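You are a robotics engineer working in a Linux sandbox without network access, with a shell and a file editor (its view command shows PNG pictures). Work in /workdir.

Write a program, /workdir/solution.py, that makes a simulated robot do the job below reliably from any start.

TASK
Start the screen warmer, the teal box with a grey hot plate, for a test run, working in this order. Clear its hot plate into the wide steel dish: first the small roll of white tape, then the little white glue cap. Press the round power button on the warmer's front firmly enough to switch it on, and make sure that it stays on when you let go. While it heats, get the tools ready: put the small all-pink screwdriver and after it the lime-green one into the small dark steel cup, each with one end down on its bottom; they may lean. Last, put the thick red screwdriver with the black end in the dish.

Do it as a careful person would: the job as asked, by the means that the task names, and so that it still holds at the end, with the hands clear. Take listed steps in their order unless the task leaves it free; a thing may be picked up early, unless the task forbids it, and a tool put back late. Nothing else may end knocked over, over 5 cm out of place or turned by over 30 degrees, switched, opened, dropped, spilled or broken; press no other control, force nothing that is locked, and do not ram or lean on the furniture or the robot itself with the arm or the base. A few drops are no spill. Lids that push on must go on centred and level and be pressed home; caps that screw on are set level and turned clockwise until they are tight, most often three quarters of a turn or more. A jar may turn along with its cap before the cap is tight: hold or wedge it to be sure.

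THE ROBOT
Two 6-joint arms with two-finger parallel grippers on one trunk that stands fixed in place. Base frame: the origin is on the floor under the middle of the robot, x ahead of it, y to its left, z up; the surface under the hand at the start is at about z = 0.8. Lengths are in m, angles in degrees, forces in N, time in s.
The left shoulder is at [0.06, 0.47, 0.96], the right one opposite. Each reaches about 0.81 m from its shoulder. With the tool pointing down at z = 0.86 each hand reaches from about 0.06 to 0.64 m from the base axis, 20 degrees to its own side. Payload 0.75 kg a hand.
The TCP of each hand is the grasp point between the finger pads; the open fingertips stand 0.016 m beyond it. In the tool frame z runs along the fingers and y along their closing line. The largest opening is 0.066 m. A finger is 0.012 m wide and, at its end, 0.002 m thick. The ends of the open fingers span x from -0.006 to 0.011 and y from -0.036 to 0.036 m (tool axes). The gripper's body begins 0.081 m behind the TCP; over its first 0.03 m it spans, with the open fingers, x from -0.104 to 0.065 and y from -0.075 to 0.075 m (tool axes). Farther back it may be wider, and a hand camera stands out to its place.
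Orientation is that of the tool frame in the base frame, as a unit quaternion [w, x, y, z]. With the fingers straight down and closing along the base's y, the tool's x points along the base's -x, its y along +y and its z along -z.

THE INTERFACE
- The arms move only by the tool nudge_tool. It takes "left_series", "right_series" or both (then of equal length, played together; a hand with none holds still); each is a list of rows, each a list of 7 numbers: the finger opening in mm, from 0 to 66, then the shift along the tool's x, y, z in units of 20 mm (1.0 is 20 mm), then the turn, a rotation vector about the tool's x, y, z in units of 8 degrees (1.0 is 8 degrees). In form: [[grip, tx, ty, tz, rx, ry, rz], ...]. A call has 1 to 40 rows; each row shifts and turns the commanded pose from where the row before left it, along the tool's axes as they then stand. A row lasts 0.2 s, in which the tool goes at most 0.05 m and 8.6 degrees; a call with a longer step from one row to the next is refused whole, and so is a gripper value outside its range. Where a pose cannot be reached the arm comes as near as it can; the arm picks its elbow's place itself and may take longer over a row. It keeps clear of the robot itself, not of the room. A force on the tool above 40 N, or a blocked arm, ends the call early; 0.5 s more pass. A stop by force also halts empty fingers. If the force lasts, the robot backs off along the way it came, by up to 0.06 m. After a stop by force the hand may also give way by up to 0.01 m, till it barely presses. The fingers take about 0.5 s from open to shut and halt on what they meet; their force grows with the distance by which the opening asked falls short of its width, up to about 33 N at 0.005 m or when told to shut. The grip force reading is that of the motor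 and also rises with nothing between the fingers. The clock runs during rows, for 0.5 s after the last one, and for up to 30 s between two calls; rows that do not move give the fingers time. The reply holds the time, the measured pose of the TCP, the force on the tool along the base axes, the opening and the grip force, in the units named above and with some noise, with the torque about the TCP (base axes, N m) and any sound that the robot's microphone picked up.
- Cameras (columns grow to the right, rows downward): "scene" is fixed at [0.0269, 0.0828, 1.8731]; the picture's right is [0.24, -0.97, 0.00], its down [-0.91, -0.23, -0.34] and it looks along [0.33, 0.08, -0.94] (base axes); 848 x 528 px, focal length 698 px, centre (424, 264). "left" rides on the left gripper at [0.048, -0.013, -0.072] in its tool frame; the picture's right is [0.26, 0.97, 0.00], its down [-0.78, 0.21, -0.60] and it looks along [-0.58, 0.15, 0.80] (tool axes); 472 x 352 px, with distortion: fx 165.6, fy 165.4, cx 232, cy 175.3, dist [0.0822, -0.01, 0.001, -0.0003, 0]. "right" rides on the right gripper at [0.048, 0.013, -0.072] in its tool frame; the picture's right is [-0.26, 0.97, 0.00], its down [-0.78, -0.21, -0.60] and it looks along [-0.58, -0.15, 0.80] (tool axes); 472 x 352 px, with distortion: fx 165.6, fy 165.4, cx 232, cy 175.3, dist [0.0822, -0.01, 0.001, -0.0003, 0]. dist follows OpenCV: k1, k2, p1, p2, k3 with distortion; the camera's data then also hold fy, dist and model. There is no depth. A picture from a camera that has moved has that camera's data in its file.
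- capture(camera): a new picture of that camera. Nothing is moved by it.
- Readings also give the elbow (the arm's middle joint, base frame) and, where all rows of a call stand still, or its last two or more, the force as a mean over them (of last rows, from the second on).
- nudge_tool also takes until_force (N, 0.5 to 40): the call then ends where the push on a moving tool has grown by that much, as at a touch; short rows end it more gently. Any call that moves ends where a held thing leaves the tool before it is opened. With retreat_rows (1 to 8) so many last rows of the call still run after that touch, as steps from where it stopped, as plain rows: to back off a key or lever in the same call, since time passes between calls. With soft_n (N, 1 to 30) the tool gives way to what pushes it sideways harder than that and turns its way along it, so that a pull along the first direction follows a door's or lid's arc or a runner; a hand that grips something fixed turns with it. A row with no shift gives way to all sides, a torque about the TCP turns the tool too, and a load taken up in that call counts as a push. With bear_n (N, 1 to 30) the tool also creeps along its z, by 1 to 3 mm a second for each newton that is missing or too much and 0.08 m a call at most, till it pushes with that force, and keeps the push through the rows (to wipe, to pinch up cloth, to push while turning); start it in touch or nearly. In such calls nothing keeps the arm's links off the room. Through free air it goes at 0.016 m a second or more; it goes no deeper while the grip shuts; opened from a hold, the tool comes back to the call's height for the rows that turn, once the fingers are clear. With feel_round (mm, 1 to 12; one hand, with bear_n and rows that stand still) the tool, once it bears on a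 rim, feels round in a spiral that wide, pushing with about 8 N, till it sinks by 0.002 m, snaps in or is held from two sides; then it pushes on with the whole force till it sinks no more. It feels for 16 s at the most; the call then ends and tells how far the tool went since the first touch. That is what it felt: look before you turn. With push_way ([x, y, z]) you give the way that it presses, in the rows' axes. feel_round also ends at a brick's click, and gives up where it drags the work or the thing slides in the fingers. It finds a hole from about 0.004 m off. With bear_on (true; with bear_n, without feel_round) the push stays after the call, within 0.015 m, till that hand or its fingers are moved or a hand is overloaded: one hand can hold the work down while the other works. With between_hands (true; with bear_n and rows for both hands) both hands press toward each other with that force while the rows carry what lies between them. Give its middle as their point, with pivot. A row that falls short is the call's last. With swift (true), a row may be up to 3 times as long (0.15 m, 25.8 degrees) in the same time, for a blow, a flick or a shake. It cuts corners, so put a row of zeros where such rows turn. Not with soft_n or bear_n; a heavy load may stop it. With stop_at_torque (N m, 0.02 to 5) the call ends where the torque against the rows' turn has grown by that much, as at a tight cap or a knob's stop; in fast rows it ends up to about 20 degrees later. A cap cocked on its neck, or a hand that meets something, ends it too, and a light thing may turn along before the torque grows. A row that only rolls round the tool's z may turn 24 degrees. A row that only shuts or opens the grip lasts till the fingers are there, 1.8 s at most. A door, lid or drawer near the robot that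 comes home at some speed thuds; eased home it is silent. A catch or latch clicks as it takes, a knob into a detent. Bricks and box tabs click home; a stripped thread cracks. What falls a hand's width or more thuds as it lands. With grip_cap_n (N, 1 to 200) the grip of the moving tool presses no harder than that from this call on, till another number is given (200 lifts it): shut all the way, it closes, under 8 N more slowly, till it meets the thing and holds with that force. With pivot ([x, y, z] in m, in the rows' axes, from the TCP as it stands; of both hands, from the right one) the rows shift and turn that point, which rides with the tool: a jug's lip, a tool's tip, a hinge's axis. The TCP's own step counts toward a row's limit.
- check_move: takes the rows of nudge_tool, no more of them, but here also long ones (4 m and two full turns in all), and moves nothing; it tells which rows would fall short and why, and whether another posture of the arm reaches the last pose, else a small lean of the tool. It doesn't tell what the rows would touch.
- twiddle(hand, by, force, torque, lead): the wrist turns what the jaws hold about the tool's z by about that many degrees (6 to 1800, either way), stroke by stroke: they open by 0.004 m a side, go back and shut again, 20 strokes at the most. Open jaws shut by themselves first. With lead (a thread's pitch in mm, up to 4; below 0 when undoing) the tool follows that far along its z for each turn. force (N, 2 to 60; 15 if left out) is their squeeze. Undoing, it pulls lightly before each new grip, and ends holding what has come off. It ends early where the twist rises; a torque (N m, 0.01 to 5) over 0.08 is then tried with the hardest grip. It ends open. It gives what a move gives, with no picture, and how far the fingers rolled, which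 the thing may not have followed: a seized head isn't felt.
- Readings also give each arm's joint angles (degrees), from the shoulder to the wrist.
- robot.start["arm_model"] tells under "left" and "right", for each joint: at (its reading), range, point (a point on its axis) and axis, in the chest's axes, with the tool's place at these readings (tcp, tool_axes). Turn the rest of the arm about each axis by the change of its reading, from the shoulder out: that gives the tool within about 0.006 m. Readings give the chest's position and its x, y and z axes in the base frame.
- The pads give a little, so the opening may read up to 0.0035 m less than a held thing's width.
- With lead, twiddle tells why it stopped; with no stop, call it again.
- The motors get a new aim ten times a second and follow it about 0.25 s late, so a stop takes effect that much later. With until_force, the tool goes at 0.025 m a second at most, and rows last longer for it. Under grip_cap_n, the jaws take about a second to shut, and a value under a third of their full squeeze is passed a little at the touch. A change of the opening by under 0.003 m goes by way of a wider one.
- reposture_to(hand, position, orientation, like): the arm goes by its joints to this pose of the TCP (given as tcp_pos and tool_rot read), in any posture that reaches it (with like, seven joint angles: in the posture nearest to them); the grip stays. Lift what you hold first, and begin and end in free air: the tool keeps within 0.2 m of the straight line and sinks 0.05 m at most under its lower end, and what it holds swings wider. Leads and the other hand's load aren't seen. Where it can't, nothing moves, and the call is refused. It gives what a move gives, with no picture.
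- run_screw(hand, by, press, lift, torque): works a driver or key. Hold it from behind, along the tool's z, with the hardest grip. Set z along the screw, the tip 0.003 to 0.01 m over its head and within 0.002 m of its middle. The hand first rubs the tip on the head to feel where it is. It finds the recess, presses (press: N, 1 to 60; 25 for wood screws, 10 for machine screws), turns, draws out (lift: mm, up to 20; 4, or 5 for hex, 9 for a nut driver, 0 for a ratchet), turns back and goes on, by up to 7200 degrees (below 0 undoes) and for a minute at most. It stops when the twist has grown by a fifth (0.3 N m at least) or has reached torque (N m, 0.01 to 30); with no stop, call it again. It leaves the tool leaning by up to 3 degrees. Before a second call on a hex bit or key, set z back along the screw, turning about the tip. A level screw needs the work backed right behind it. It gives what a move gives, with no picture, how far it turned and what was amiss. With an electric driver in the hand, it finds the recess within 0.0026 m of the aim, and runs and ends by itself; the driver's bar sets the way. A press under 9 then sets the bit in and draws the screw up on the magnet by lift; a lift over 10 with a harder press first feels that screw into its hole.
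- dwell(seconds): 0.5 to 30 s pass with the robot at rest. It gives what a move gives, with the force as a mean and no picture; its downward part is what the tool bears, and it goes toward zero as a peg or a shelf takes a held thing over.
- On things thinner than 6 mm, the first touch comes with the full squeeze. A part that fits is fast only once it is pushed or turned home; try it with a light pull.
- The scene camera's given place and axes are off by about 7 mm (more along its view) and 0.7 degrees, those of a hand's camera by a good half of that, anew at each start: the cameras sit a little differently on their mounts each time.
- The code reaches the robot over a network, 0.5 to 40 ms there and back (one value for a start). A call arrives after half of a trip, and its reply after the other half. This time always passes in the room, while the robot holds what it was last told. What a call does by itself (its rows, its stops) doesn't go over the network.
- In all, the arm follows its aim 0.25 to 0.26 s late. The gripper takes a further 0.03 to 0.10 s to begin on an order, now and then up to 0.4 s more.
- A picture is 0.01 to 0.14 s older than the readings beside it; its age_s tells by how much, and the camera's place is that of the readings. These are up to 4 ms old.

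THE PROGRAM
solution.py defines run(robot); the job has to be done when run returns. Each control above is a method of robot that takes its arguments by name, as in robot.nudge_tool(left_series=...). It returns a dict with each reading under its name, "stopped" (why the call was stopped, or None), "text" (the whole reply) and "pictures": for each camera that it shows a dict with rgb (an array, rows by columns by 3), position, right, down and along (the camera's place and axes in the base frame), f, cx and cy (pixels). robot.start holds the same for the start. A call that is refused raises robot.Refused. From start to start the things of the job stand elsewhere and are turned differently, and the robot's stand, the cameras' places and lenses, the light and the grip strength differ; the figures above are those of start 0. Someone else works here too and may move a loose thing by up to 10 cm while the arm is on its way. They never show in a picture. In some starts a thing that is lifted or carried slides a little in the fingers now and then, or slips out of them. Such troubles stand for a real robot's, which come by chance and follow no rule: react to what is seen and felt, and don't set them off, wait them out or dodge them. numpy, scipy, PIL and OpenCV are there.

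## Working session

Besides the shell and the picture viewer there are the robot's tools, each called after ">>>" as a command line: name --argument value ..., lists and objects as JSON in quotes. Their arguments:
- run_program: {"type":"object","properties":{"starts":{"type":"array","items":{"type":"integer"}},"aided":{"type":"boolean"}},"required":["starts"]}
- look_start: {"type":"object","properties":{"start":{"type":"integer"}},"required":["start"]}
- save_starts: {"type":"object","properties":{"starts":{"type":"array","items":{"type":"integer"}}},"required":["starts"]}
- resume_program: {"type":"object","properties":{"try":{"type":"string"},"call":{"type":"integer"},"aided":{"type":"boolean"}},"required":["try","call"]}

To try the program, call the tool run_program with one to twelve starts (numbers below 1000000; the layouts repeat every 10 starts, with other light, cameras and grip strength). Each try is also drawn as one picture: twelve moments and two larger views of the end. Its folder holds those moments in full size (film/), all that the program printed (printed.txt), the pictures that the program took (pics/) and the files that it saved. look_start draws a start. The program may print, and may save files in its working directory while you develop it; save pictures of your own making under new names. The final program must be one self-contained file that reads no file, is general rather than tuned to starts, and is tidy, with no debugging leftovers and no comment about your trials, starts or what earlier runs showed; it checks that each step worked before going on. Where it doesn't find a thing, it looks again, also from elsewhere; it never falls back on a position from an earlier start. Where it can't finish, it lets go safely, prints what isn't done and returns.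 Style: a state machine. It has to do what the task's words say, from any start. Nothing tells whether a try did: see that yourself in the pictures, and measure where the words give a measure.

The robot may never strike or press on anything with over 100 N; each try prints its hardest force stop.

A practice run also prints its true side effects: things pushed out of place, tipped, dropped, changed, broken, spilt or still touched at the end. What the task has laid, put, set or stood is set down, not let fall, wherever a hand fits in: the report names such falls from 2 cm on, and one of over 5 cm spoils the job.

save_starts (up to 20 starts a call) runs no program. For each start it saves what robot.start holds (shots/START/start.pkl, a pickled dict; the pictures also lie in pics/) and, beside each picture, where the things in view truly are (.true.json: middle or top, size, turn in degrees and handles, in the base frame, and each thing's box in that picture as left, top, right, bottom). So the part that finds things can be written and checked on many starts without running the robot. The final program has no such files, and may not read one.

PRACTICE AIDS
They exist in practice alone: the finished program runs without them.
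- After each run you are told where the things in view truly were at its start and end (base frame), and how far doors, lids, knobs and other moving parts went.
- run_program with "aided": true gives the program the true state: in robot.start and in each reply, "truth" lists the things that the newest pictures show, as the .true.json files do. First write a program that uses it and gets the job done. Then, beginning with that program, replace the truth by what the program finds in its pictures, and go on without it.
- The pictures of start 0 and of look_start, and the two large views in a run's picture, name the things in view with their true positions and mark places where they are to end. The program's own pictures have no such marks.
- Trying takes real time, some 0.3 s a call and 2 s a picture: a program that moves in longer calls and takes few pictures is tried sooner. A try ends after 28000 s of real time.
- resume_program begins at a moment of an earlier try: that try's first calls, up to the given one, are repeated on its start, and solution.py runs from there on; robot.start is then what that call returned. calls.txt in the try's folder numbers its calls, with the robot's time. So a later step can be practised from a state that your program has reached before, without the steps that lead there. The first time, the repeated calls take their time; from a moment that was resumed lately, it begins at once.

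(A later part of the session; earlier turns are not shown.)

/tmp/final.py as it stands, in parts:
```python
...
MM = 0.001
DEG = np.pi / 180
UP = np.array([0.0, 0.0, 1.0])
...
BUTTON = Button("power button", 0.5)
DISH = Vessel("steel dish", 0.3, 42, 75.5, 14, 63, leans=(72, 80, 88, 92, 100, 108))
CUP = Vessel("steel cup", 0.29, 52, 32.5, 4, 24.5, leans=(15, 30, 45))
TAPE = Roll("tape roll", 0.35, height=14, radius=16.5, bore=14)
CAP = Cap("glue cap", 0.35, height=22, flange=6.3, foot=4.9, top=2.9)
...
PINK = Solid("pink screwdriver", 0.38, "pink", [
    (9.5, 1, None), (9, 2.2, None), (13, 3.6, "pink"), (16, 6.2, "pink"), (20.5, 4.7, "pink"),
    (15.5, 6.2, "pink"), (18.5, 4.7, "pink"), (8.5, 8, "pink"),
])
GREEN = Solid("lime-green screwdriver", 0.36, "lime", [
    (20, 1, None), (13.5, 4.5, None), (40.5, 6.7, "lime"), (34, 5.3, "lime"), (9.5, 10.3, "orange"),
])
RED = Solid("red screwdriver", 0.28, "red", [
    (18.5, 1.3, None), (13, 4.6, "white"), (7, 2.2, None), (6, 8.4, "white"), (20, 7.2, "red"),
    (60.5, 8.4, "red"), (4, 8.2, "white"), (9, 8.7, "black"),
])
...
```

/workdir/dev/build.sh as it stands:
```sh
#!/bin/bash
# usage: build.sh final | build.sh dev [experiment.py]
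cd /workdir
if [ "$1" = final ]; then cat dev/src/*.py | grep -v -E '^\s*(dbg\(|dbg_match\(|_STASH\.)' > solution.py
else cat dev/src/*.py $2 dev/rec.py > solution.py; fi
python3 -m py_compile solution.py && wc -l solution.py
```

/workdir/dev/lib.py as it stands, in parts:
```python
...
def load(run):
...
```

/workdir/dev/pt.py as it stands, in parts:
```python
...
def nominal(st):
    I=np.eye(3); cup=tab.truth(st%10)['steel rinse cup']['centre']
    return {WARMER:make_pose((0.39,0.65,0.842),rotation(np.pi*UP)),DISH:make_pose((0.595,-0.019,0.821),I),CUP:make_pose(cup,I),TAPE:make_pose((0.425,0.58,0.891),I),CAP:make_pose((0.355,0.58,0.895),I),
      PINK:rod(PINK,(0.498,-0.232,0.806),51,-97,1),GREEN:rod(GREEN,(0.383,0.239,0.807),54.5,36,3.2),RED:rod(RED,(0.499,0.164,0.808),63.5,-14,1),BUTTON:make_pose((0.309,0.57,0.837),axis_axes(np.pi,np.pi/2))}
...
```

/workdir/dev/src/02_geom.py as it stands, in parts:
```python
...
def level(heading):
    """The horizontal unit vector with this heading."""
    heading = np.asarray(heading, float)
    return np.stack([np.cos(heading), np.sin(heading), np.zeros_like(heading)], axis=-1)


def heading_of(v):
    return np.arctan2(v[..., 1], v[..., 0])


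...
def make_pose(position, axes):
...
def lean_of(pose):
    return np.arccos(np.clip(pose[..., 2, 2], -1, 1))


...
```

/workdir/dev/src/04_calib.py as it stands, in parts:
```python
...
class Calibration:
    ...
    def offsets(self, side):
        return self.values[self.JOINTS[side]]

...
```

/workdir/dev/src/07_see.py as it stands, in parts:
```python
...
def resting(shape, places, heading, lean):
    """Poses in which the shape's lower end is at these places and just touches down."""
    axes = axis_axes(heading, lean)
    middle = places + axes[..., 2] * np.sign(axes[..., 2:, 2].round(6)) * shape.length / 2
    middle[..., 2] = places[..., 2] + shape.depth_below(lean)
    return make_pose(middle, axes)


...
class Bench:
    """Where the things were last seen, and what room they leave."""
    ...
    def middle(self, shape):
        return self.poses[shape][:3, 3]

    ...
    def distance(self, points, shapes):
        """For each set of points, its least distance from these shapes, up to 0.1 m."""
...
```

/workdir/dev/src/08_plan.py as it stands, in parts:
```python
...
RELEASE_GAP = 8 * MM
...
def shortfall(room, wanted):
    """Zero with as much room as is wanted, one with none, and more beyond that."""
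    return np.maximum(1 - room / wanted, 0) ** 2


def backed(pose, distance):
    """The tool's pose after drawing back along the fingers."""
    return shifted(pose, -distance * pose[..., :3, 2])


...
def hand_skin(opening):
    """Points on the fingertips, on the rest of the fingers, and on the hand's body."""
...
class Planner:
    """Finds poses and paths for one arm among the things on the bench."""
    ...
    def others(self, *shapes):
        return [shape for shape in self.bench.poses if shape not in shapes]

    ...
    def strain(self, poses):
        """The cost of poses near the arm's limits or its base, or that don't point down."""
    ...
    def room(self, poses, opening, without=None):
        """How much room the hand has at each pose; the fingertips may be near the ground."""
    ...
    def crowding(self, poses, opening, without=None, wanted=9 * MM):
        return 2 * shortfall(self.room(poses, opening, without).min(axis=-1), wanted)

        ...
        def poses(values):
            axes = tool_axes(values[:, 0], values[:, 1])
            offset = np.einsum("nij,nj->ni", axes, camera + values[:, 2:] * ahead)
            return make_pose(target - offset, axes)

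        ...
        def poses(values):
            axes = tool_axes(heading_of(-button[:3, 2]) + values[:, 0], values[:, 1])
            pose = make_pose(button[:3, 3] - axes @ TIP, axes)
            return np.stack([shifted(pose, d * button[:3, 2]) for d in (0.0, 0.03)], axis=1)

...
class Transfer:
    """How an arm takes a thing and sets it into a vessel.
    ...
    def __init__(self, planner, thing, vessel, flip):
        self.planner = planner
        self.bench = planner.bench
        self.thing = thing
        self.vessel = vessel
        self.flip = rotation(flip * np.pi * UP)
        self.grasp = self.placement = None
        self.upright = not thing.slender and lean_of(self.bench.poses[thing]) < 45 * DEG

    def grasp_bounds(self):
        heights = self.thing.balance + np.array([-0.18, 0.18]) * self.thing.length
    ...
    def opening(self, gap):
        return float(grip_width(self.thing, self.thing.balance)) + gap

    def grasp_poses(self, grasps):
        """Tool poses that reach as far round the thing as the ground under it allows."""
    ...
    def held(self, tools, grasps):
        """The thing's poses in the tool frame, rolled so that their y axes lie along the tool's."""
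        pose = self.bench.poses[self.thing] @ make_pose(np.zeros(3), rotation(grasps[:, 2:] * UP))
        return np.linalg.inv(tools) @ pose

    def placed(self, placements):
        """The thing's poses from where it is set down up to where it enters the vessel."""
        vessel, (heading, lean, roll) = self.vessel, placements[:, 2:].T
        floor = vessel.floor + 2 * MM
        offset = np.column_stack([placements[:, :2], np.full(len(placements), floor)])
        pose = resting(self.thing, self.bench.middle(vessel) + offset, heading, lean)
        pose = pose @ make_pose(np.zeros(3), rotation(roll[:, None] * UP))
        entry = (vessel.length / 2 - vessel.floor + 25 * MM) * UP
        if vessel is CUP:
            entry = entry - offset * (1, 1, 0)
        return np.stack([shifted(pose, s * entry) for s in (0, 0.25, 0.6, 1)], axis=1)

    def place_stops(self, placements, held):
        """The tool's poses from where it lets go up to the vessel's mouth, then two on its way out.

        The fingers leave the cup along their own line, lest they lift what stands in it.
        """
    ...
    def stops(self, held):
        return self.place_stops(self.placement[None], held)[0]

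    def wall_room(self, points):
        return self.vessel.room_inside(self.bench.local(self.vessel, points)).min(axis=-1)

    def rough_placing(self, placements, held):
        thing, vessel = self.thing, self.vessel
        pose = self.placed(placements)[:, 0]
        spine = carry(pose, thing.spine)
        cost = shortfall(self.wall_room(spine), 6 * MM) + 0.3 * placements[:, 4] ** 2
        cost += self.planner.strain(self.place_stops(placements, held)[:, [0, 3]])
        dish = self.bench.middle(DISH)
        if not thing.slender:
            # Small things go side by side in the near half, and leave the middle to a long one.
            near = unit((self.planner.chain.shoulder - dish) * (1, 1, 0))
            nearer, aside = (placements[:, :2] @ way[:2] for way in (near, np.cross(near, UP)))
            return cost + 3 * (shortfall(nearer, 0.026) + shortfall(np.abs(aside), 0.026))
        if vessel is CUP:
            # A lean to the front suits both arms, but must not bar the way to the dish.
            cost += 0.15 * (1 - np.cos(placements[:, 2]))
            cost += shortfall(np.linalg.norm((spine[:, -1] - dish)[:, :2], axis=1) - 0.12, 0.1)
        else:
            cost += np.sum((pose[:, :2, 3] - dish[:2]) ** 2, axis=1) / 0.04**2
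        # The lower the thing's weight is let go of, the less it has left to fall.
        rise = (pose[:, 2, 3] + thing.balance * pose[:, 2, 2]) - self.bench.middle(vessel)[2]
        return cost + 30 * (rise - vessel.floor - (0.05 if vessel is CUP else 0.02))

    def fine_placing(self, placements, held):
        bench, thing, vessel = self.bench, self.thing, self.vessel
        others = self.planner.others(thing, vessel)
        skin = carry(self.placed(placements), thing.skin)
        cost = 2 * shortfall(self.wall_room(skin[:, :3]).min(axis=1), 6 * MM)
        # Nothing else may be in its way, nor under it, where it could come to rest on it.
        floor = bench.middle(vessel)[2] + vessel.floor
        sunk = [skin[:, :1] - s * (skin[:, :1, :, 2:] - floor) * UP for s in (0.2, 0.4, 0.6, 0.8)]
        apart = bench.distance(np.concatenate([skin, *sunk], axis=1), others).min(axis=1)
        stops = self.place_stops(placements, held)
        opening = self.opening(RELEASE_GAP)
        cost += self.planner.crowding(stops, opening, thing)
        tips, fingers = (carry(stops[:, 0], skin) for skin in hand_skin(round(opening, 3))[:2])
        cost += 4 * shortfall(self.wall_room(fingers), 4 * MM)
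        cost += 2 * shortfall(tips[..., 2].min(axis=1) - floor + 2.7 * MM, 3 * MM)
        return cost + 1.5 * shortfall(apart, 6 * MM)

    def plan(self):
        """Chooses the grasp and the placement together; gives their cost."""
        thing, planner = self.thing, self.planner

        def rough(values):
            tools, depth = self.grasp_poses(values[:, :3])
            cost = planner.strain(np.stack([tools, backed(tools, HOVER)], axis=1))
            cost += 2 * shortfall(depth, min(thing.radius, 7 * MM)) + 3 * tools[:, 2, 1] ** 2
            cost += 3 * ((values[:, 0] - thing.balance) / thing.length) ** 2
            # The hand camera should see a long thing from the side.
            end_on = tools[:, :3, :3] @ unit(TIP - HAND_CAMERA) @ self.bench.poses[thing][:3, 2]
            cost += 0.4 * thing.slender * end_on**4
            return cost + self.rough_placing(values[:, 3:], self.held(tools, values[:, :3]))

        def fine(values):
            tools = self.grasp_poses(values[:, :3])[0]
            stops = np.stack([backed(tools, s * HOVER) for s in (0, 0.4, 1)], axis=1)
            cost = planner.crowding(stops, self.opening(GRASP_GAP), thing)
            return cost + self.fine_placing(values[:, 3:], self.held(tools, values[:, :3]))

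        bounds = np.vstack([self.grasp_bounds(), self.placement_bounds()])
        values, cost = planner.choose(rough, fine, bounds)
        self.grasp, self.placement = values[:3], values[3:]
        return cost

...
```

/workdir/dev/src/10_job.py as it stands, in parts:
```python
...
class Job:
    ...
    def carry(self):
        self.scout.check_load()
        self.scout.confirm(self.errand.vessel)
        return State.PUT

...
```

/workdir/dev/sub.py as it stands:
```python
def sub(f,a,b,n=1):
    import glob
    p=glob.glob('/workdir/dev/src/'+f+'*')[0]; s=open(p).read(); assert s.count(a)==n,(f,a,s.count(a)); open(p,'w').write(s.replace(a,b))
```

```bash
cd /workdir && cp dev/src/08_plan.py /tmp/08.v19 && python3 - <<'E'
exec(open('dev/sub.py').read())
sub('08','''        self.upright = not thing.slender and lean_of(self.bench.poses[thing]) < 45 * DEG
''','''        self.upright = not thing.slender and lean_of(self.bench.poses[thing]) < 45 * DEG
        self.leeway = 4 * MM if vessel is CUP else 6 * MM
''')
sub('08','''            entry = entry - offset * (1, 1, 0)
''','''            entry = entry - level(heading) * np.sum(offset * level(heading), 1, keepdims=True)
''')
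sub('08','''        cost = shortfall(self.wall_room(spine), 6 * MM) + 0.3''','''        cost = shortfall(self.wall_room(spine), self.leeway) + 0.3''')
sub('08','''        if vessel is CUP:
            # A lean to the front suits both arms, but must not bar the way to the dish.
            cost += 0.15 * (1 - np.cos(placements[:, 2]))
''','''        if vessel is CUP:
            # Unless its tip is far from where it will lean, a top-heavy thing tips over the rim.
            way = level(placements[:, 2])[:, :2]
            ahead, aside = np.sum(placements[:, :2] * way, axis=1), np.cross(placements[:, :2], way)
            to_rim = np.sqrt(np.maximum(vessel.radius**2 - aside**2, 0)) - ahead
            cost += 3 * shortfall(to_rim - 1.1 * vessel.radius, 0.5 * vessel.radius)
            cost += HEAD(placements[:, 2], thing)
''')
sub('08','''        cost = 2 * shortfall(self.wall_room(skin[:, :3]).min(axis=1), 6 * MM)''','''        cost = 2 * shortfall(self.wall_room(skin[:, :3]).min(axis=1), self.leeway)''')
sub('08','''1.5 * shortfall(apart, 6 * MM)''','''1.5 * shortfall(apart, self.leeway)''')
E
cat > dev/t11.py <<'E'
exec(open('/workdir/dev/replay.py').read())
import multiprocessing as mp
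d,vs,rig=load('017_start203')
WANT=[None]
def HEAD(h,thing): return 3*(1-np.cos(h-WANT[0]))*(thing is PINK) if WANT[0] is not None else 0*h
def best(B,th,side,ve=CUP):
    Ts=[Transfer(Planner(rig.arms[side],B),th,ve,f) for f in (0,1)]; c=[T.plan() for T in Ts]; return Ts[np.argmin(c)],min(c)
def say(T,c):
    x,y,h,l,r=T.placement; u=level(h)[:2]; tools,_=T.grasp_poses(T.grasp[None]); held=T.held(tools,T.grasp[None])[0]; st=T.stops(held)
    sk=carry(T.placed(T.placement[None])[0],T.thing.skin); ap=T.bench.distance(sk,T.planner.others(T.thing,CUP)).min()
    return f'{c:.2f} h{h/DEG:4.0f} l{l/DEG:.0f} b{-(x*u[0]+y*u[1])/MM:.0f} c{(-x*u[1]+y*u[0])/MM:3.0f} ga{T.grasp[1]/DEG:3.0f} ap{ap/MM:.0f} room{T.planner.room(st,T.opening(RELEASE_GAP),T.thing).min()/MM:.0f}'
def rest(B,th,h): return resting(th,(B.middle(CUP)-0.022*level(h)+CUP.floor*UP)[None],h,41*DEG)[0]
def one(a):
    st,h=a; WANT[0]=None if h is None else h*DEG
    B=Bench(); B.poses=nominal(st); del B.poses[BUTTON]
    for th,p in ((TAPE,(0.575,-0.013)),(CAP,(0.599,0.01))): B.poses[th]=make_pose((*p,0.814+th.length/2),np.eye(3))
    T,c=best(B,PINK,'right'); o=f'{st} pink '+say(T,c); B.poses[PINK]=rest(B,PINK,T.placement[2])
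    T,c=best(B,GREEN,'left'); o+=' | green '+say(T,c); B.poses[GREEN]=rest(B,GREEN,T.placement[2])
    if 'red' in sys.argv: T,c=best(B,RED,'left',DISH); o+=f' | red {c:.2f}'
    return o
if __name__=='__main__':
    for o in mp.Pool(2).imap(one,eval(sys.argv[1])): print(o,flush=True)
E
python3 -c "import numpy; print(numpy.__version__)"; time OMP_NUM_THREADS=1 python3 -W ignore dev/t11.py "[(s,h) for s in (7,0) for h in range(-135,181,45)]"
```

```text
2.3.5
7 pink 1.64 h 180 l38 b19 c  1 ga 78 ap98 room9 | green 2.07 h-151 l28 b13 c 14 ga 51 ap3 room9
7 pink 1.35 h -80 l38 b19 c -3 ga 77 ap86 room9 | green 1.76 h 104 l31 b14 c-13 ga 56 ap3 room10
7 pink 1.39 h -43 l37 b18 c -4 ga 88 ap95 room9 | green 2.23 h -73 l31 b14 c-14 ga 86 ap3 room9
7 pink 1.09 h  13 l37 b18 c  3 ga 89 ap95 room9 | green 1.85 h-168 l32 b14 c-13 ga 75 ap3 room9
7 pink 0.68 h  55 l38 b19 c  2 ga 89 ap87 room9 | green 1.95 h-132 l32 b14 c-13 ga 75 ap2 room22
7 pink 0.47 h  90 l38 b19 c  2 ga 89 ap87 room9 | green 1.83 h -93 l31 b14 c-13 ga 54 ap3 room18
7 pink 0.50 h 132 l38 b19 c  0 ga 89 ap96 room9 | green 2.22 h  99 l31 b14 c-14 ga 57 ap3 room9
7 pink 0.74 h 169 l38 b19 c  1 ga 83 ap100 room9 | green 2.32 h  -5 l31 b14 c 13 ga 80 ap3 room11
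0 pink 1.46 h 180 l38 b19 c  0 ga 85 ap100 room9 | green 1.62 h   4 l32 b14 c-13 ga 60 ap2 room15
0 pink 0.89 h -76 l38 b19 c -1 ga 77 ap100 room9 | green 1.69 h 108 l31 b14 c-13 ga 55 ap2 room13
0 pink 0.56 h -44 l38 b19 c  1 ga 87 ap100 room9 | green 1.65 h 139 l31 b14 c 13 ga 56 ap3 room11
0 pink 0.46 h   2 l38 b19 c -2 ga 89 ap100 room12 | green 1.61 h-175 l32 b14 c-13 ga 79 ap3 room11
0 pink 0.45 h  44 l38 b19 c  0 ga 89 ap100 room9 | green 1.62 h-133 l32 b14 c-13 ga 80 ap3 room11
0 pink 0.45 h  90 l38 b19 c -0 ga 89 ap100 room10 | green 1.70 h -93 l31 b14 c 13 ga 89 ap3 room9
0 pink 0.45 h 133 l38 b19 c  1 ga 89 ap100 room9 | green 1.66 h -43 l31 b14 c-13 ga 83 ap3 room8
0 pink 0.57 h 171 l38 b19 c  2 ga 89 ap100 room9 | green 1.61 h  -7 l32 b14 c-13 ga 79 ap3 room11
real	1m52.033s
user	3m24.693s
sys	0m16.012s
```

```bash
cd /workdir && diff /tmp/08.v19 dev/src/08_plan.py; grep -c "HEAD(" solution.py; ls runs | tail -3; pgrep -af python | head
```

```text
217a218
>         self.leeway = 4 * MM if vessel is CUP else 6 * MM
263c264
<             entry = entry - offset * (1, 1, 0)
---
>             entry = entry - level(heading) * np.sum(offset * level(heading), 1, keepdims=True)
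285c286
<         cost = shortfall(self.wall_room(spine), 6 * MM) + 0.3 * placements[:, 4] ** 2
---
>         cost = shortfall(self.wall_room(spine), self.leeway) + 0.3 * placements[:, 4] ** 2
294,295c295,300
<             # A lean to the front suits both arms, but must not bar the way to the dish.
<             cost += 0.15 * (1 - np.cos(placements[:, 2]))
---
>             # Unless its tip is far from where it will lean, a top-heavy thing tips over the rim.
>             way = level(placements[:, 2])[:, :2]
>             ahead, aside = np.sum(placements[:, :2] * way, axis=1), np.cross(placements[:, :2], way)
>             to_rim = np.sqrt(np.maximum(vessel.radius**2 - aside**2, 0)) - ahead
>             cost += 3 * shortfall(to_rim - 1.1 * vessel.radius, 0.5 * vessel.radius)
>             cost += HEAD(placements[:, 2], thing)
307c312
<         cost = 2 * shortfall(self.wall_room(skin[:, :3]).min(axis=1), 6 * MM)
---
>         cost = 2 * shortfall(self.wall_room(skin[:, :3]).min(axis=1), self.leeway)
318c323
<         return cost + 1.5 * shortfall(apart, 6 * MM)
---
>         return cost + 1.5 * shortfall(apart, self.leeway)
0
019_start219
019_start223
019_start231
```

```bash
cd /workdir && python3 - <<'E'
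exec(open('dev/sub.py').read())
s=open('dev/src/08_plan.py').read()
a=s.index("    def rough_placing(self, placements, held):"); b=s.index("    def plan(self):")
new='''    def rough_placing(self, placements, held):
        thing, vessel = self.thing, self.vessel
        pose, dish = self.placed(placements)[:, 0], self.bench.middle(DISH)
        cost = shortfall(self.wall_room(carry(pose, thing.spine)), self.wanted_room)
        cost += self.planner.strain(self.place_stops(placements, held)[:, [0, 3]])
        cost += 0.3 * placements[:, 4] ** 2
        if not thing.slender:
            # Small things go side by side in the near half, and leave the middle to a long one.
            nearer, aside = split(placements[:, :2], heading_of(self.planner.chain.shoulder - dish))
            return cost + 3 * (shortfall(nearer, 0.026) + shortfall(np.abs(aside), 0.026))
        if vessel is CUP:
            # A top-heavy thing tips out unless its tip is far from the rim that it leans on.
            ahead, aside = split(placements[:, :2], placements[:, 2])
            to_rim = np.sqrt(np.maximum(vessel.radius**2 - aside**2, 0)) - ahead
            cost += 2 * shortfall(to_rim - 1.05 * vessel.radius, 0.5 * vessel.radius)
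            # Two of them lean opposite ways, and neither should bar the way to the dish.
            cost += 0.4 * np.cos(placements[:, 2] - heading_of(dish - pose[:, :3, 3])) ** 2
        else:
            cost += np.sum((pose[:, :2, 3] - dish[:2]) ** 2, axis=1) / 0.04**2
        # The lower the thing's weight is let go of, the less it has left to fall.
        rise = (pose[:, 2, 3] + thing.balance * pose[:, 2, 2]) - self.bench.middle(vessel)[2]
        return cost + 30 * (rise - vessel.floor - (0.05 if vessel is CUP else 0.02))

    def fine_placing(self, placements, held):
        bench, thing, vessel = self.bench, self.thing, self.vessel
        skin = carry(self.placed(placements), thing.skin)
        cost = 2 * shortfall(self.wall_room(skin[:, :3]).min(axis=1), self.wanted_room)
        floor = bench.middle(vessel)[2] + vessel.floor
        if vessel is DISH:
            # Nothing may lie under it either, where it could come to rest on it.
            height = (skin[:, :1, :, 2:] - floor) * UP
            skin = np.hstack([skin, *(skin[:, :1] - s * height for s in (0.2, 0.4, 0.6, 0.8))])
        apart = bench.distance(skin, self.planner.others(thing, vessel)).min(axis=1)
        # In the cup it may brush the other screwdriver, which readily slides aside.
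        cost += 1.5 * shortfall(apart + 4 * MM * (vessel is CUP), 6 * MM)
        stops, opening = self.place_stops(placements, held), self.opening(RELEASE_GAP)
        cost += self.planner.crowding(stops, opening, thing)
        tips, fingers = (carry(stops[:, 0], skin) for skin in hand_skin(round(opening, 3))[:2])
        cost += 4 * shortfall(self.wall_room(fingers), 4 * MM)
        return cost + 2 * shortfall(tips[..., 2].min(axis=1) - floor + 2.7 * MM, 3 * MM)

'''
open('dev/src/08_plan.py','w').write(s[:a]+new+s[b:])
sub('08','self.leeway = 4 * MM','self.wanted_room = 4 * MM')
sub('08','''            entry = entry - level(heading) * np.sum(offset * level(heading), 1, keepdims=True)
''','''            entry = entry - split(offset, heading)[0][:, None] * level(heading)
''')
sub('08','''def backed(pose, distance):''','''def split(offsets, heading):
    """How far level offsets go along a heading, and how far to the left of it."""
    x, y = offsets[:, 0], offsets[:, 1]
    return x * np.cos(heading) + y * np.sin(heading), y * np.cos(heading) - x * np.sin(heading)


def backed(pose, distance):''')
E
grep -c HEAD\( dev/src/08_plan.py; time OMP_NUM_THREADS=1 python3 dev/t11.py "[(s,None) for s in range(10)]" red
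```

```text
0
0 pink 0.46 h  56 l38 b19 c  2 ga 89 ap100 room9 | green 0.80 h-115 l33 b15 c-11 ga 80 ap1 room10 | red 1.05
1 pink 0.45 h  64 l38 b19 c -2 ga 89 ap90 room10 | green 0.79 h -95 l33 b15 c-11 ga 52 ap1 room19 | red 1.12
2 pink 0.45 h  46 l38 b19 c  3 ga 89 ap75 room9 | green 0.78 h-119 l33 b15 c-11 ga 65 ap1 room21 | red 1.12
3 pink 0.47 h  45 l38 b18 c -1 ga 91 ap60 room9 | green 0.77 h-117 l33 b16 c-11 ga 69 ap1 room20 | red 1.12
4 pink 0.46 h  67 l38 b19 c -0 ga 89 ap85 room9 | green 0.79 h -96 l33 b15 c-11 ga 57 ap1 room17 | red 1.17
5 pink 0.47 h  52 l38 b18 c  5 ga 89 ap100 room9 | green 0.81 h-103 l33 b15 c-11 ga 87 ap1 room9 | red 1.07
6 pink 0.46 h  57 l38 b19 c  2 ga 89 ap100 room9 | green 0.80 h-106 l33 b15 c-11 ga 85 ap1 room9 | red 1.12
7 pink 0.45 h  62 l38 b18 c -3 ga 89 ap88 room9 | green 0.77 h-101 l33 b15 c-11 ga 61 ap1 room17 | red 1.17
8 pink 0.50 h  47 l37 b18 c  5 ga 94 ap55 room9 | green 0.80 h-105 l32 b15 c-11 ga 66 ap1 room13 | red 1.13
9 pink 0.44 h  49 l38 b19 c  2 ga 89 ap65 room9 | green 0.83 h-108 l33 b15 c-11 ga 76 ap1 room14 | red 1.07
real	1m48.068s
user	3m23.353s
sys	0m7.677s
```

```bash
cd /workdir && bash dev/build.sh dev
```

```text
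2374 solution.py
```

>>> run_program --starts '[217,218,240,242,244,249]' --aided true

```text
start 217: the program ran to its end; ended at 688 s after 299 calls; force stops 0; side effects: none; picture: runs/020_start217/film.png
truly, at the start (base frame, m): tape roll middle [0.425, 0.58, 0.891], turned -90.0 degrees; steel parts dish middle [0.595, -0.019, 0.821], turned -90.0 degrees; glue cap middle [0.355, 0.58, 0.895], turned -90.0 degrees; screen warmer key middle [0.313, 0.57, 0.837], slid to -0.0 (shut 0.0, open 0.002); pink screwdriver middle [0.498, -0.232, 0.806], turned 83.0 degrees; steel rinse cup middle [0.439, 0.065, 0.826], turned -120.0 degrees; green screwdriver middle [0.383, 0.239, 0.807], turned -144.0 degrees; red screwdriver middle [0.499, 0.164, 0.808], turned -104.0 degrees; bottle cap middle [0.36, -0.494, 0.98], turned -152.0 degrees; alcohol bottle middle [0.36, -0.494, 0.893], turned -152.0 degrees; microfibre cloth middle [0.438, -0.424, 0.805], its own corners [[0.376, -0.418, 0.803], [0.391, -0.463, 0.804], [0.496, -0.44, 0.806], [0.473, -0.374, 0.803]], 44% lying open; black wrapper middle [0.437, -0.499, 0.8], its own corners [[0.399, -0.48, 0.8], [0.409, -0.534, 0.8], [0.476, -0.518, 0.8], [0.465, -0.465, 0.801]], 100% lying open; camera module middle [0.475, -0.449, 0.806], turned -115.0 degrees; broad tweezer leg middle [0.362, -0.365, 0.81], turned to -0.0 degrees (shut 0.0, open 4.0); old battery middle [0.49, -0.432, 0.802], turned -124.0 degrees; broad tweezers middle [0.36, -0.367, 0.806], turned -125.0 degrees
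truly, at the end (base frame, m): tape roll middle [0.566, -0.022, 0.821], turned 105.0 degrees; steel parts dish middle [0.595, -0.019, 0.821], turned -91.0 degrees; glue cap middle [0.598, 0.008, 0.825], turned -70.0 degrees; screen warmer key middle [0.313, 0.57, 0.837], slid to -0.0 (shut 0.0, open 0.002); pink screwdriver middle [0.445, 0.074, 0.842], turned 73.0 degrees; steel rinse cup middle [0.439, 0.065, 0.826], turned -120.0 degrees; green screwdriver middle [0.426, 0.056, 0.846], turned -132.0 degrees; red screwdriver middle [0.596, -0.043, 0.835], turned 143.0 degrees; screen warmer middle [0.39, 0.65, 0.842], turned -90.0 degrees; alcohol bottle middle [0.36, -0.494, 0.893], turned -152.0 degrees; main board middle [0.35, -0.83, 0.801], turned -78.0 degrees; screen warmer cord middle [0.366, 0.913, 0.81]; red lead middle [0.476, -0.598, 0.805]; pliers middle [0.35, -0.958, 0.808], turned -10.0 degrees; black wrapper middle [0.437, -0.499, 0.8], its own corners [[0.399, -0.48, 0.8], [0.409, -0.534, 0.8], [0.476, -0.518, 0.8], [0.465, -0.465, 0.801]], 100% lying open
truly, parts that move: screen warmer key slides from 0 (shut) to 2 (open) mm: -0 at the start, -0 to 1.5 on the way, -0 at the end; broad tweezer leg turns from 0 (shut) to 4 (open) degrees: -0 at the start, -0 to -0 on the way, -0 at the end; green swivel cap turns from 0 (shut) to 360 (open) degrees: 0 at the start, -0.3 to 0 on the way, -0.3 at the end; gold swivel cap turns from 0 (shut) to 360 (open) degrees: 0.1 at the start, 0.1 to 0.1 on the way, 0.1 at the end; red swivel cap turns from 0 (shut) to 360 (open) degrees: -0 at the start, -0.4 to 5 on the way, 5 at the end; fine tweezer leg turns from 0 (shut) to 6 (open) degrees: -0 at the start, -0 to -0 on the way, -0 at the end; pink swivel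 cap turns from 0 (shut) to 360 (open) degrees: -0 at the start, -0.1 to -0 on the way, -0.1 at the end; battery starter key slides from 0 (shut) to 2 (open) mm: -0 at the start, -0 to -0 on the way, -0 at the end
The job is done.

start 218: the program ran to its end; ended at 709 s after 305 calls; force stops 0; side effects: none; picture: runs/020_start218/film.png
truly, at the start (base frame, m): tape roll middle [0.425, 0.58, 0.891], turned -90.0 degrees; steel parts dish middle [0.595, -0.019, 0.821], turned -90.0 degrees; glue cap middle [0.355, 0.58, 0.895], turned -90.0 degrees; screen warmer key middle [0.313, 0.57, 0.837], slid to -0.0 (shut 0.0, open 0.002); pink screwdriver middle [0.498, -0.232, 0.806], turned 83.0 degrees; steel rinse cup middle [0.383, 0.126, 0.826], turned -5.0 degrees; green screwdriver middle [0.383, 0.239, 0.807], turned -144.0 degrees; red screwdriver middle [0.499, 0.164, 0.808], turned -104.0 degrees; bottle cap middle [0.36, -0.494, 0.98], turned -152.0 degrees; alcohol bottle middle [0.36, -0.494, 0.893], turned -152.0 degrees; microfibre cloth middle [0.438, -0.424, 0.805], its own corners [[0.376, -0.418, 0.803], [0.391, -0.463, 0.804], [0.496, -0.44, 0.806], [0.473, -0.374, 0.803]], 44% lying open; black wrapper middle [0.437, -0.499, 0.8], its own corners [[0.399, -0.48, 0.8], [0.409, -0.534, 0.8], [0.476, -0.518, 0.8], [0.465, -0.465, 0.801]], 100% lying open; camera module middle [0.475, -0.449, 0.806], turned -115.0 degrees; broad tweezer leg middle [0.362, -0.365, 0.81], turned to -0.0 degrees (shut 0.0, open 4.0); old battery middle [0.49, -0.432, 0.802], turned -124.0 degrees; broad tweezers middle [0.36, -0.367, 0.806], turned -125.0 degrees
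truly, at the end (base frame, m): tape roll middle [0.586, 0.002, 0.821], turned 96.0 degrees; steel parts dish middle [0.594, -0.016, 0.821], turned -86.0 degrees; screen warmer key middle [0.314, 0.57, 0.837], slid to -0.0 (shut 0.0, open 0.002); pink screwdriver middle [0.395, 0.132, 0.842], turned 36.0 degrees; steel rinse cup middle [0.383, 0.126, 0.826], turned -6.0 degrees; green screwdriver middle [0.371, 0.116, 0.846], turned -112.0 degrees; red screwdriver middle [0.62, -0.021, 0.835], turned 70.0 degrees; bottle cap middle [0.36, -0.494, 0.98], turned -152.0 degrees; screen warmer middle [0.391, 0.65, 0.842], turned -90.0 degrees; alcohol bottle middle [0.36, -0.494, 0.893], turned -152.0 degrees; main board middle [0.35, -0.83, 0.801], turned -78.0 degrees; screen warmer cord middle [0.366, 0.913, 0.81]; red lead middle [0.476, -0.598, 0.805]; pliers middle [0.35, -0.958, 0.808], turned -10.0 degrees; black wrapper middle [0.437, -0.499, 0.8], its own corners [[0.399, -0.48, 0.8], [0.409, -0.534, 0.8], [0.476, -0.518, 0.8], [0.465, -0.465, 0.801]], 100% lying open
truly, parts that move: screen warmer key slides from 0 (shut) to 2 (open) mm: -0 at the start, -0 to 1.5 on the way, -0 at the end; broad tweezer leg turns from 0 (shut) to 4 (open) degrees: -0 at the start, -0 to -0 on the way, -0 at the end; green swivel cap turns from 0 (shut) to 360 (open) degrees: 0 at the start, -2.5 to 0 on the way, -2.5 at the end; gold swivel cap turns from 0 (shut) to 360 (open) degrees: 0.1 at the start, 0.1 to 0.1 on the way, 0.1 at the end; red swivel cap turns from 0 (shut) to 360 (open) degrees: -0 at the start, -6.4 to -0 on the way, -6.4 at the end; fine tweezer leg turns from 0 (shut) to 6 (open) degrees: -0 at the start, -0 to -0 on the way, -0 at the end; pink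 swivel cap turns from 0 (shut) to 360 (open) degrees: -0 at the start, -0 to 0.1 on the way, 0.1 at the end; battery starter key slides from 0 (shut) to 2 (open) mm: -0 at the start, -0 to -0 on the way, -0 at the end
The job is done.

start 240: the program ran to its end; ended at 707 s after 320 calls; force stops 0; side effects: none; picture: runs/020_start240/film.png
truly, at the start (base frame, m): tape roll middle [0.425, 0.58, 0.891], turned -90.0 degrees; steel parts dish middle [0.595, -0.019, 0.821], turned -90.0 degrees; glue cap middle [0.355, 0.58, 0.895], turned -90.0 degrees; screen warmer key middle [0.313, 0.57, 0.837], slid to -0.0 (shut 0.0, open 0.002); pink screwdriver middle [0.498, -0.232, 0.806], turned 83.0 degrees; steel rinse cup middle [0.31, 0.096, 0.826], turned -158.0 degrees; green screwdriver middle [0.383, 0.239, 0.807], turned -144.0 degrees; red screwdriver middle [0.499, 0.164, 0.808], turned -104.0 degrees; bottle cap middle [0.36, -0.494, 0.98], turned -152.0 degrees; alcohol bottle middle [0.36, -0.494, 0.893], turned -152.0 degrees; microfibre cloth middle [0.438, -0.424, 0.805], its own corners [[0.376, -0.418, 0.803], [0.391, -0.463, 0.804], [0.496, -0.44, 0.806], [0.473, -0.374, 0.803]], 44% lying open; black wrapper middle [0.437, -0.499, 0.8], its own corners [[0.399, -0.48, 0.8], [0.409, -0.534, 0.8], [0.476, -0.518, 0.8], [0.465, -0.465, 0.801]], 100% lying open; camera module middle [0.475, -0.449, 0.806], turned -115.0 degrees; broad tweezer leg middle [0.362, -0.365, 0.81], turned to -0.0 degrees (shut 0.0, open 4.0); old battery middle [0.49, -0.432, 0.802], turned -124.0 degrees; broad tweezers middle [0.36, -0.367, 0.806], turned -125.0 degrees
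truly, at the end (base frame, m): tape roll middle [0.596, 0.006, 0.821], turned 144.0 degrees; steel parts dish middle [0.594, -0.018, 0.821], turned -89.0 degrees; glue cap middle [0.569, -0.023, 0.825], turned 69.0 degrees; screen warmer key middle [0.315, 0.57, 0.837], slid to -0.0 (shut 0.0, open 0.002); pink screwdriver middle [0.317, 0.109, 0.843], turned 64.0 degrees; steel rinse cup middle [0.31, 0.096, 0.826], turned -158.0 degrees; green screwdriver middle [0.303, 0.084, 0.845], turned -119.0 degrees; red screwdriver middle [0.624, -0.021, 0.835], turned 30.0 degrees; screen warmer middle [0.391, 0.65, 0.842], turned -90.0 degrees; alcohol bottle middle [0.36, -0.494, 0.893], turned -152.0 degrees; main board middle [0.35, -0.83, 0.801], turned -78.0 degrees; screen warmer cord middle [0.365, 0.913, 0.81]; red lead middle [0.476, -0.598, 0.805]; pliers middle [0.35, -0.958, 0.808], turned -10.0 degrees; black wrapper middle [0.437, -0.499, 0.8], its own corners [[0.399, -0.48, 0.8], [0.409, -0.534, 0.8], [0.476, -0.518, 0.8], [0.465, -0.465, 0.801]], 100% lying open
truly, parts that move: screen warmer key slides from 0 (shut) to 2 (open) mm: -0 at the start, -0 to 1.5 on the way, -0 at the end; broad tweezer leg turns from 0 (shut) to 4 (open) degrees: -0 at the start, -0 to -0 on the way, -0 at the end; green swivel cap turns from 0 (shut) to 360 (open) degrees: 0 at the start, -0.1 to 0 on the way, -0.1 at the end; red swivel cap turns from 0 (shut) to 360 (open) degrees: -0 at the start, -0.1 to 5.5 on the way, 0.8 at the end; gold swivel cap turns from 0 (shut) to 360 (open) degrees: 0.1 at the start, 0.1 to 0.1 on the way, 0.1 at the end; fine tweezer leg turns from 0 (shut) to 6 (open) degrees: -0 at the start, -0 to -0 on the way, -0 at the end; pink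 swivel cap turns from 0 (shut) to 360 (open) degrees: -0 at the start, -0 to 2 on the way, 2 at the end; battery starter key slides from 0 (shut) to 2 (open) mm: -0 at the start, -0 to -0 on the way, -0 at the end
Setback while trying to switch the warmer on: the warmer did not stay on
The job is done.

start 242: the program ran to its end; ended at 675 s after 300 calls; force stops 0; side effects: none; picture: runs/020_start242/film.png
truly, at the start (base frame, m): tape roll middle [0.425, 0.58, 0.891], turned -90.0 degrees; steel parts dish middle [0.595, -0.019, 0.821], turned -90.0 degrees; glue cap middle [0.355, 0.58, 0.895], turned -90.0 degrees; screen warmer key middle [0.313, 0.57, 0.837], slid to -0.0 (shut 0.0, open 0.002); pink screwdriver middle [0.498, -0.232, 0.806], turned 83.0 degrees; steel rinse cup middle [0.414, 0.087, 0.826], turned -110.0 degrees; green screwdriver middle [0.383, 0.239, 0.807], turned -144.0 degrees; red screwdriver middle [0.499, 0.163, 0.808], turned -104.0 degrees; screen film middle [0.344, -0.078, 0.811], turned -172.0 degrees; opened phone middle [0.344, -0.075, 0.807], turned 8.0 degrees; green swivel cap middle [0.336, 0.204, 0.81], turned to 0.0 degrees (shut 0.0, open 360.0); speaker mesh middle [0.323, -0.188, 0.803], turned -142.0 degrees; silicone repair mat middle [0.378, -0.163, 0.802], turned -90.0 degrees; phone back cover middle [0.48, -0.077, 0.808], turned 94.0 degrees; red swivel cap middle [0.43, 0.18, 0.809], turned to -0.0 degrees (shut 0.0, open 360.0); sim tray middle [0.471, -0.164, 0.803], turned -100.0 degrees
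truly, at the end (base frame, m): tape roll middle [0.57, -0.021, 0.821], turned 114.0 degrees; steel parts dish middle [0.594, -0.019, 0.821], turned -91.0 degrees; screen warmer key middle [0.313, 0.57, 0.837], slid to -0.0 (shut 0.0, open 0.002); pink screwdriver middle [0.417, 0.102, 0.842], turned 57.0 degrees; steel rinse cup middle [0.414, 0.087, 0.826], turned -110.0 degrees; green screwdriver middle [0.411, 0.074, 0.845], turned -118.0 degrees; red screwdriver middle [0.6, -0.05, 0.835], turned 133.0 degrees; screen warmer middle [0.39, 0.65, 0.842], turned -90.0 degrees; alcohol bottle middle [0.36, -0.494, 0.893], turned -152.0 degrees; main board middle [0.35, -0.83, 0.801], turned -78.0 degrees; screen warmer cord middle [0.366, 0.912, 0.81]; pliers middle [0.349, -0.958, 0.808], turned -10.0 degrees; red lead middle [0.476, -0.598, 0.805]; black wrapper middle [0.437, -0.499, 0.8], its own corners [[0.398, -0.48, 0.8], [0.409, -0.534, 0.8], [0.476, -0.518, 0.8], [0.465, -0.465, 0.801]], 100% lying open
truly, parts that move: screen warmer key slides from 0 (shut) to 2 (open) mm: -0 at the start, -0 to 1.5 on the way, -0 at the end; green swivel cap turns from 0 (shut) to 360 (open) degrees: 0 at the start, -3.6 to 0 on the way, -3.6 at the end; red swivel cap turns from 0 (shut) to 360 (open) degrees: -0 at the start, -2.1 to -0 on the way, -2.1 at the end; pink swivel cap turns from 0 (shut) to 360 (open) degrees: -0 at the start, -0 to 4.5 on the way, 4.5 at the end; gold swivel cap turns from 0 (shut) to 360 (open) degrees: 0.1 at the start, 0.1 to 0.1 on the way, 0.1 at the end; broad tweezer leg turns from 0 (shut) to 4 (open) degrees: -0 at the start, -0 to -0 on the way, -0 at the end; fine tweezer leg turns from 0 (shut) to 6 (open) degrees: -0 at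 the start, -0 to -0 on the way, -0 at the end; battery starter key slides from 0 (shut) to 2 (open) mm: -0 at the start, -0 to -0 on the way, -0 at the end
The job is done.

start 244: the program ran to its end; ended at 686 s after 300 calls; force stops 0; side effects: none; picture: runs/020_start244/film.png
truly, at the start (base frame, m): tape roll middle [0.425, 0.58, 0.891], turned -90.0 degrees; steel parts dish middle [0.595, -0.019, 0.821], turned -90.0 degrees; glue cap middle [0.355, 0.58, 0.895], turned -90.0 degrees; screen warmer key middle [0.313, 0.57, 0.837], slid to -0.0 (shut 0.0, open 0.002); pink screwdriver middle [0.498, -0.232, 0.806], turned 83.0 degrees; steel rinse cup middle [0.439, 0.067, 0.826], turned 26.0 degrees; green screwdriver middle [0.383, 0.239, 0.807], turned -144.0 degrees; red screwdriver middle [0.499, 0.164, 0.808], turned -104.0 degrees; bottle cap middle [0.36, -0.494, 0.98], turned -152.0 degrees; alcohol bottle middle [0.36, -0.494, 0.893], turned -152.0 degrees; microfibre cloth middle [0.438, -0.424, 0.805], its own corners [[0.376, -0.418, 0.803], [0.391, -0.463, 0.804], [0.496, -0.44, 0.806], [0.473, -0.374, 0.803]], 44% lying open; black wrapper middle [0.437, -0.499, 0.8], its own corners [[0.399, -0.48, 0.8], [0.409, -0.534, 0.8], [0.476, -0.518, 0.8], [0.465, -0.465, 0.801]], 100% lying open; camera module middle [0.475, -0.449, 0.806], turned -115.0 degrees; broad tweezer leg middle [0.362, -0.365, 0.81], turned to -0.0 degrees (shut 0.0, open 4.0); old battery middle [0.49, -0.432, 0.802], turned -124.0 degrees; broad tweezers middle [0.36, -0.367, 0.806], turned -125.0 degrees
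truly, at the end (base frame, m): tape roll middle [0.59, -0.001, 0.821], turned 117.0 degrees; steel parts dish middle [0.595, -0.019, 0.821], turned -90.0 degrees; screen warmer key middle [0.313, 0.57, 0.837], slid to -0.0 (shut 0.0, open 0.002); pink screwdriver middle [0.447, 0.075, 0.842], turned 63.0 degrees; steel rinse cup middle [0.439, 0.067, 0.826], turned 26.0 degrees; green screwdriver middle [0.425, 0.059, 0.846], turned -142.0 degrees; red screwdriver middle [0.61, -0.048, 0.835], turned 166.0 degrees; screen warmer middle [0.39, 0.65, 0.842], turned -90.0 degrees; main board middle [0.35, -0.83, 0.801], turned -78.0 degrees; screen warmer cord middle [0.366, 0.913, 0.81]; red lead middle [0.476, -0.598, 0.805]; pliers middle [0.35, -0.958, 0.808], turned -10.0 degrees
truly, parts that move: screen warmer key slides from 0 (shut) to 2 (open) mm: -0 at the start, -0 to 1.5 on the way, -0 at the end; broad tweezer leg turns from 0 (shut) to 4 (open) degrees: -0 at the start, -0 to -0 on the way, -0 at the end; green swivel cap turns from 0 (shut) to 360 (open) degrees: 0 at the start, 0 to 2.9 on the way, 2.9 at the end; red swivel cap turns from 0 (shut) to 360 (open) degrees: -0 at the start, -0.7 to 4.9 on the way, 4.9 at the end; fine tweezer leg turns from 0 (shut) to 6 (open) degrees: -0 at the start, -0 to -0 on the way, -0 at the end; pink swivel cap turns from 0 (shut) to 360 (open) degrees: -0 at the start, -2.7 to -0 on the way, -2.7 at the end; gold swivel cap turns from 0 (shut) to 360 (open) degrees: 0.1 at the start, 0.1 to 0.1 on the way, 0.1 at the end; battery starter key slides from 0 (shut) to 2 (open) mm: -0 at the start, -0 to -0 on the way, -0 at the end
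The job is done.

start 249: the program ran to its end; ended at 685 s after 301 calls; force stops 0; side effects: none; picture: runs/020_start249/film.png
truly, at the start (base frame, m): tape roll middle [0.425, 0.58, 0.891], turned -90.0 degrees; steel parts dish middle [0.595, -0.019, 0.821], turned -90.0 degrees; glue cap middle [0.355, 0.58, 0.895], turned -90.0 degrees; screen warmer key middle [0.313, 0.57, 0.837], slid to -0.0 (shut 0.0, open 0.002); pink screwdriver middle [0.498, -0.232, 0.806], turned 83.0 degrees; steel rinse cup middle [0.354, 0.124, 0.826], turned -140.0 degrees; green screwdriver middle [0.383, 0.239, 0.807], turned -144.0 degrees; red screwdriver middle [0.499, 0.164, 0.808], turned -104.0 degrees; bottle cap middle [0.36, -0.494, 0.98], turned -152.0 degrees; alcohol bottle middle [0.36, -0.494, 0.893], turned -152.0 degrees; microfibre cloth middle [0.438, -0.424, 0.805], its own corners [[0.376, -0.418, 0.803], [0.391, -0.463, 0.804], [0.496, -0.44, 0.806], [0.473, -0.374, 0.803]], 44% lying open; black wrapper middle [0.437, -0.499, 0.8], its own corners [[0.399, -0.48, 0.8], [0.409, -0.534, 0.8], [0.476, -0.518, 0.8], [0.465, -0.465, 0.801]], 100% lying open; camera module middle [0.475, -0.449, 0.806], turned -115.0 degrees; broad tweezer leg middle [0.362, -0.365, 0.81], turned to -0.0 degrees (shut 0.0, open 4.0); old battery middle [0.49, -0.432, 0.802], turned -124.0 degrees; broad tweezers middle [0.36, -0.367, 0.806], turned -125.0 degrees
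truly, at the end (base frame, m): tape roll middle [0.586, 0.005, 0.821], turned 88.0 degrees; steel parts dish middle [0.593, -0.018, 0.821], turned -90.0 degrees; screen warmer key middle [0.313, 0.57, 0.837], slid to -0.0 (shut 0.0, open 0.002); pink screwdriver middle [0.367, 0.131, 0.842], turned 62.0 degrees; steel rinse cup middle [0.354, 0.124, 0.826], turned -140.0 degrees; green screwdriver middle [0.346, 0.112, 0.845], turned -130.0 degrees; red screwdriver middle [0.618, -0.021, 0.835], turned 54.0 degrees; bottle cap middle [0.36, -0.494, 0.98], turned -152.0 degrees; screen warmer middle [0.39, 0.65, 0.842], turned -90.0 degrees; alcohol bottle middle [0.36, -0.494, 0.893], turned -152.0 degrees; main board middle [0.35, -0.83, 0.801], turned -78.0 degrees; screen warmer cord middle [0.366, 0.913, 0.81]; red lead middle [0.476, -0.598, 0.805]; black wrapper middle [0.437, -0.499, 0.8], its own corners [[0.399, -0.48, 0.8], [0.409, -0.534, 0.8], [0.476, -0.518, 0.8], [0.465, -0.465, 0.801]], 100% lying open; pliers middle [0.35, -0.958, 0.808], turned -10.0 degrees
truly, parts that move: screen warmer key slides from 0 (shut) to 2 (open) mm: -0 at the start, -0 to 1.5 on the way, -0 at the end; broad tweezer leg turns from 0 (shut) to 4 (open) degrees: -0 at the start, -0 to -0 on the way, -0 at the end; gold swivel cap turns from 0 (shut) to 360 (open) degrees: 0.1 at the start, 0.1 to 0.1 on the way, 0.1 at the end; green swivel cap turns from 0 (shut) to 360 (open) degrees: 0 at the start, -1.5 to 0 on the way, -1.5 at the end; red swivel cap turns from 0 (shut) to 360 (open) degrees: -0 at the start, -3.3 to 5.1 on the way, -3.3 at the end; fine tweezer leg turns from 0 (shut) to 6 (open) degrees: -0 at the start, -0 to -0 on the way, -0 at the end; pink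 swivel cap turns from 0 (shut) to 360 (open) degrees: -0 at the start, -0 to 3.1 on the way, 3.1 at the end; battery starter key slides from 0 (shut) to 2 (open) mm: -0 at the start, -0 to -0 on the way, -0 at the end
The job is done.
```

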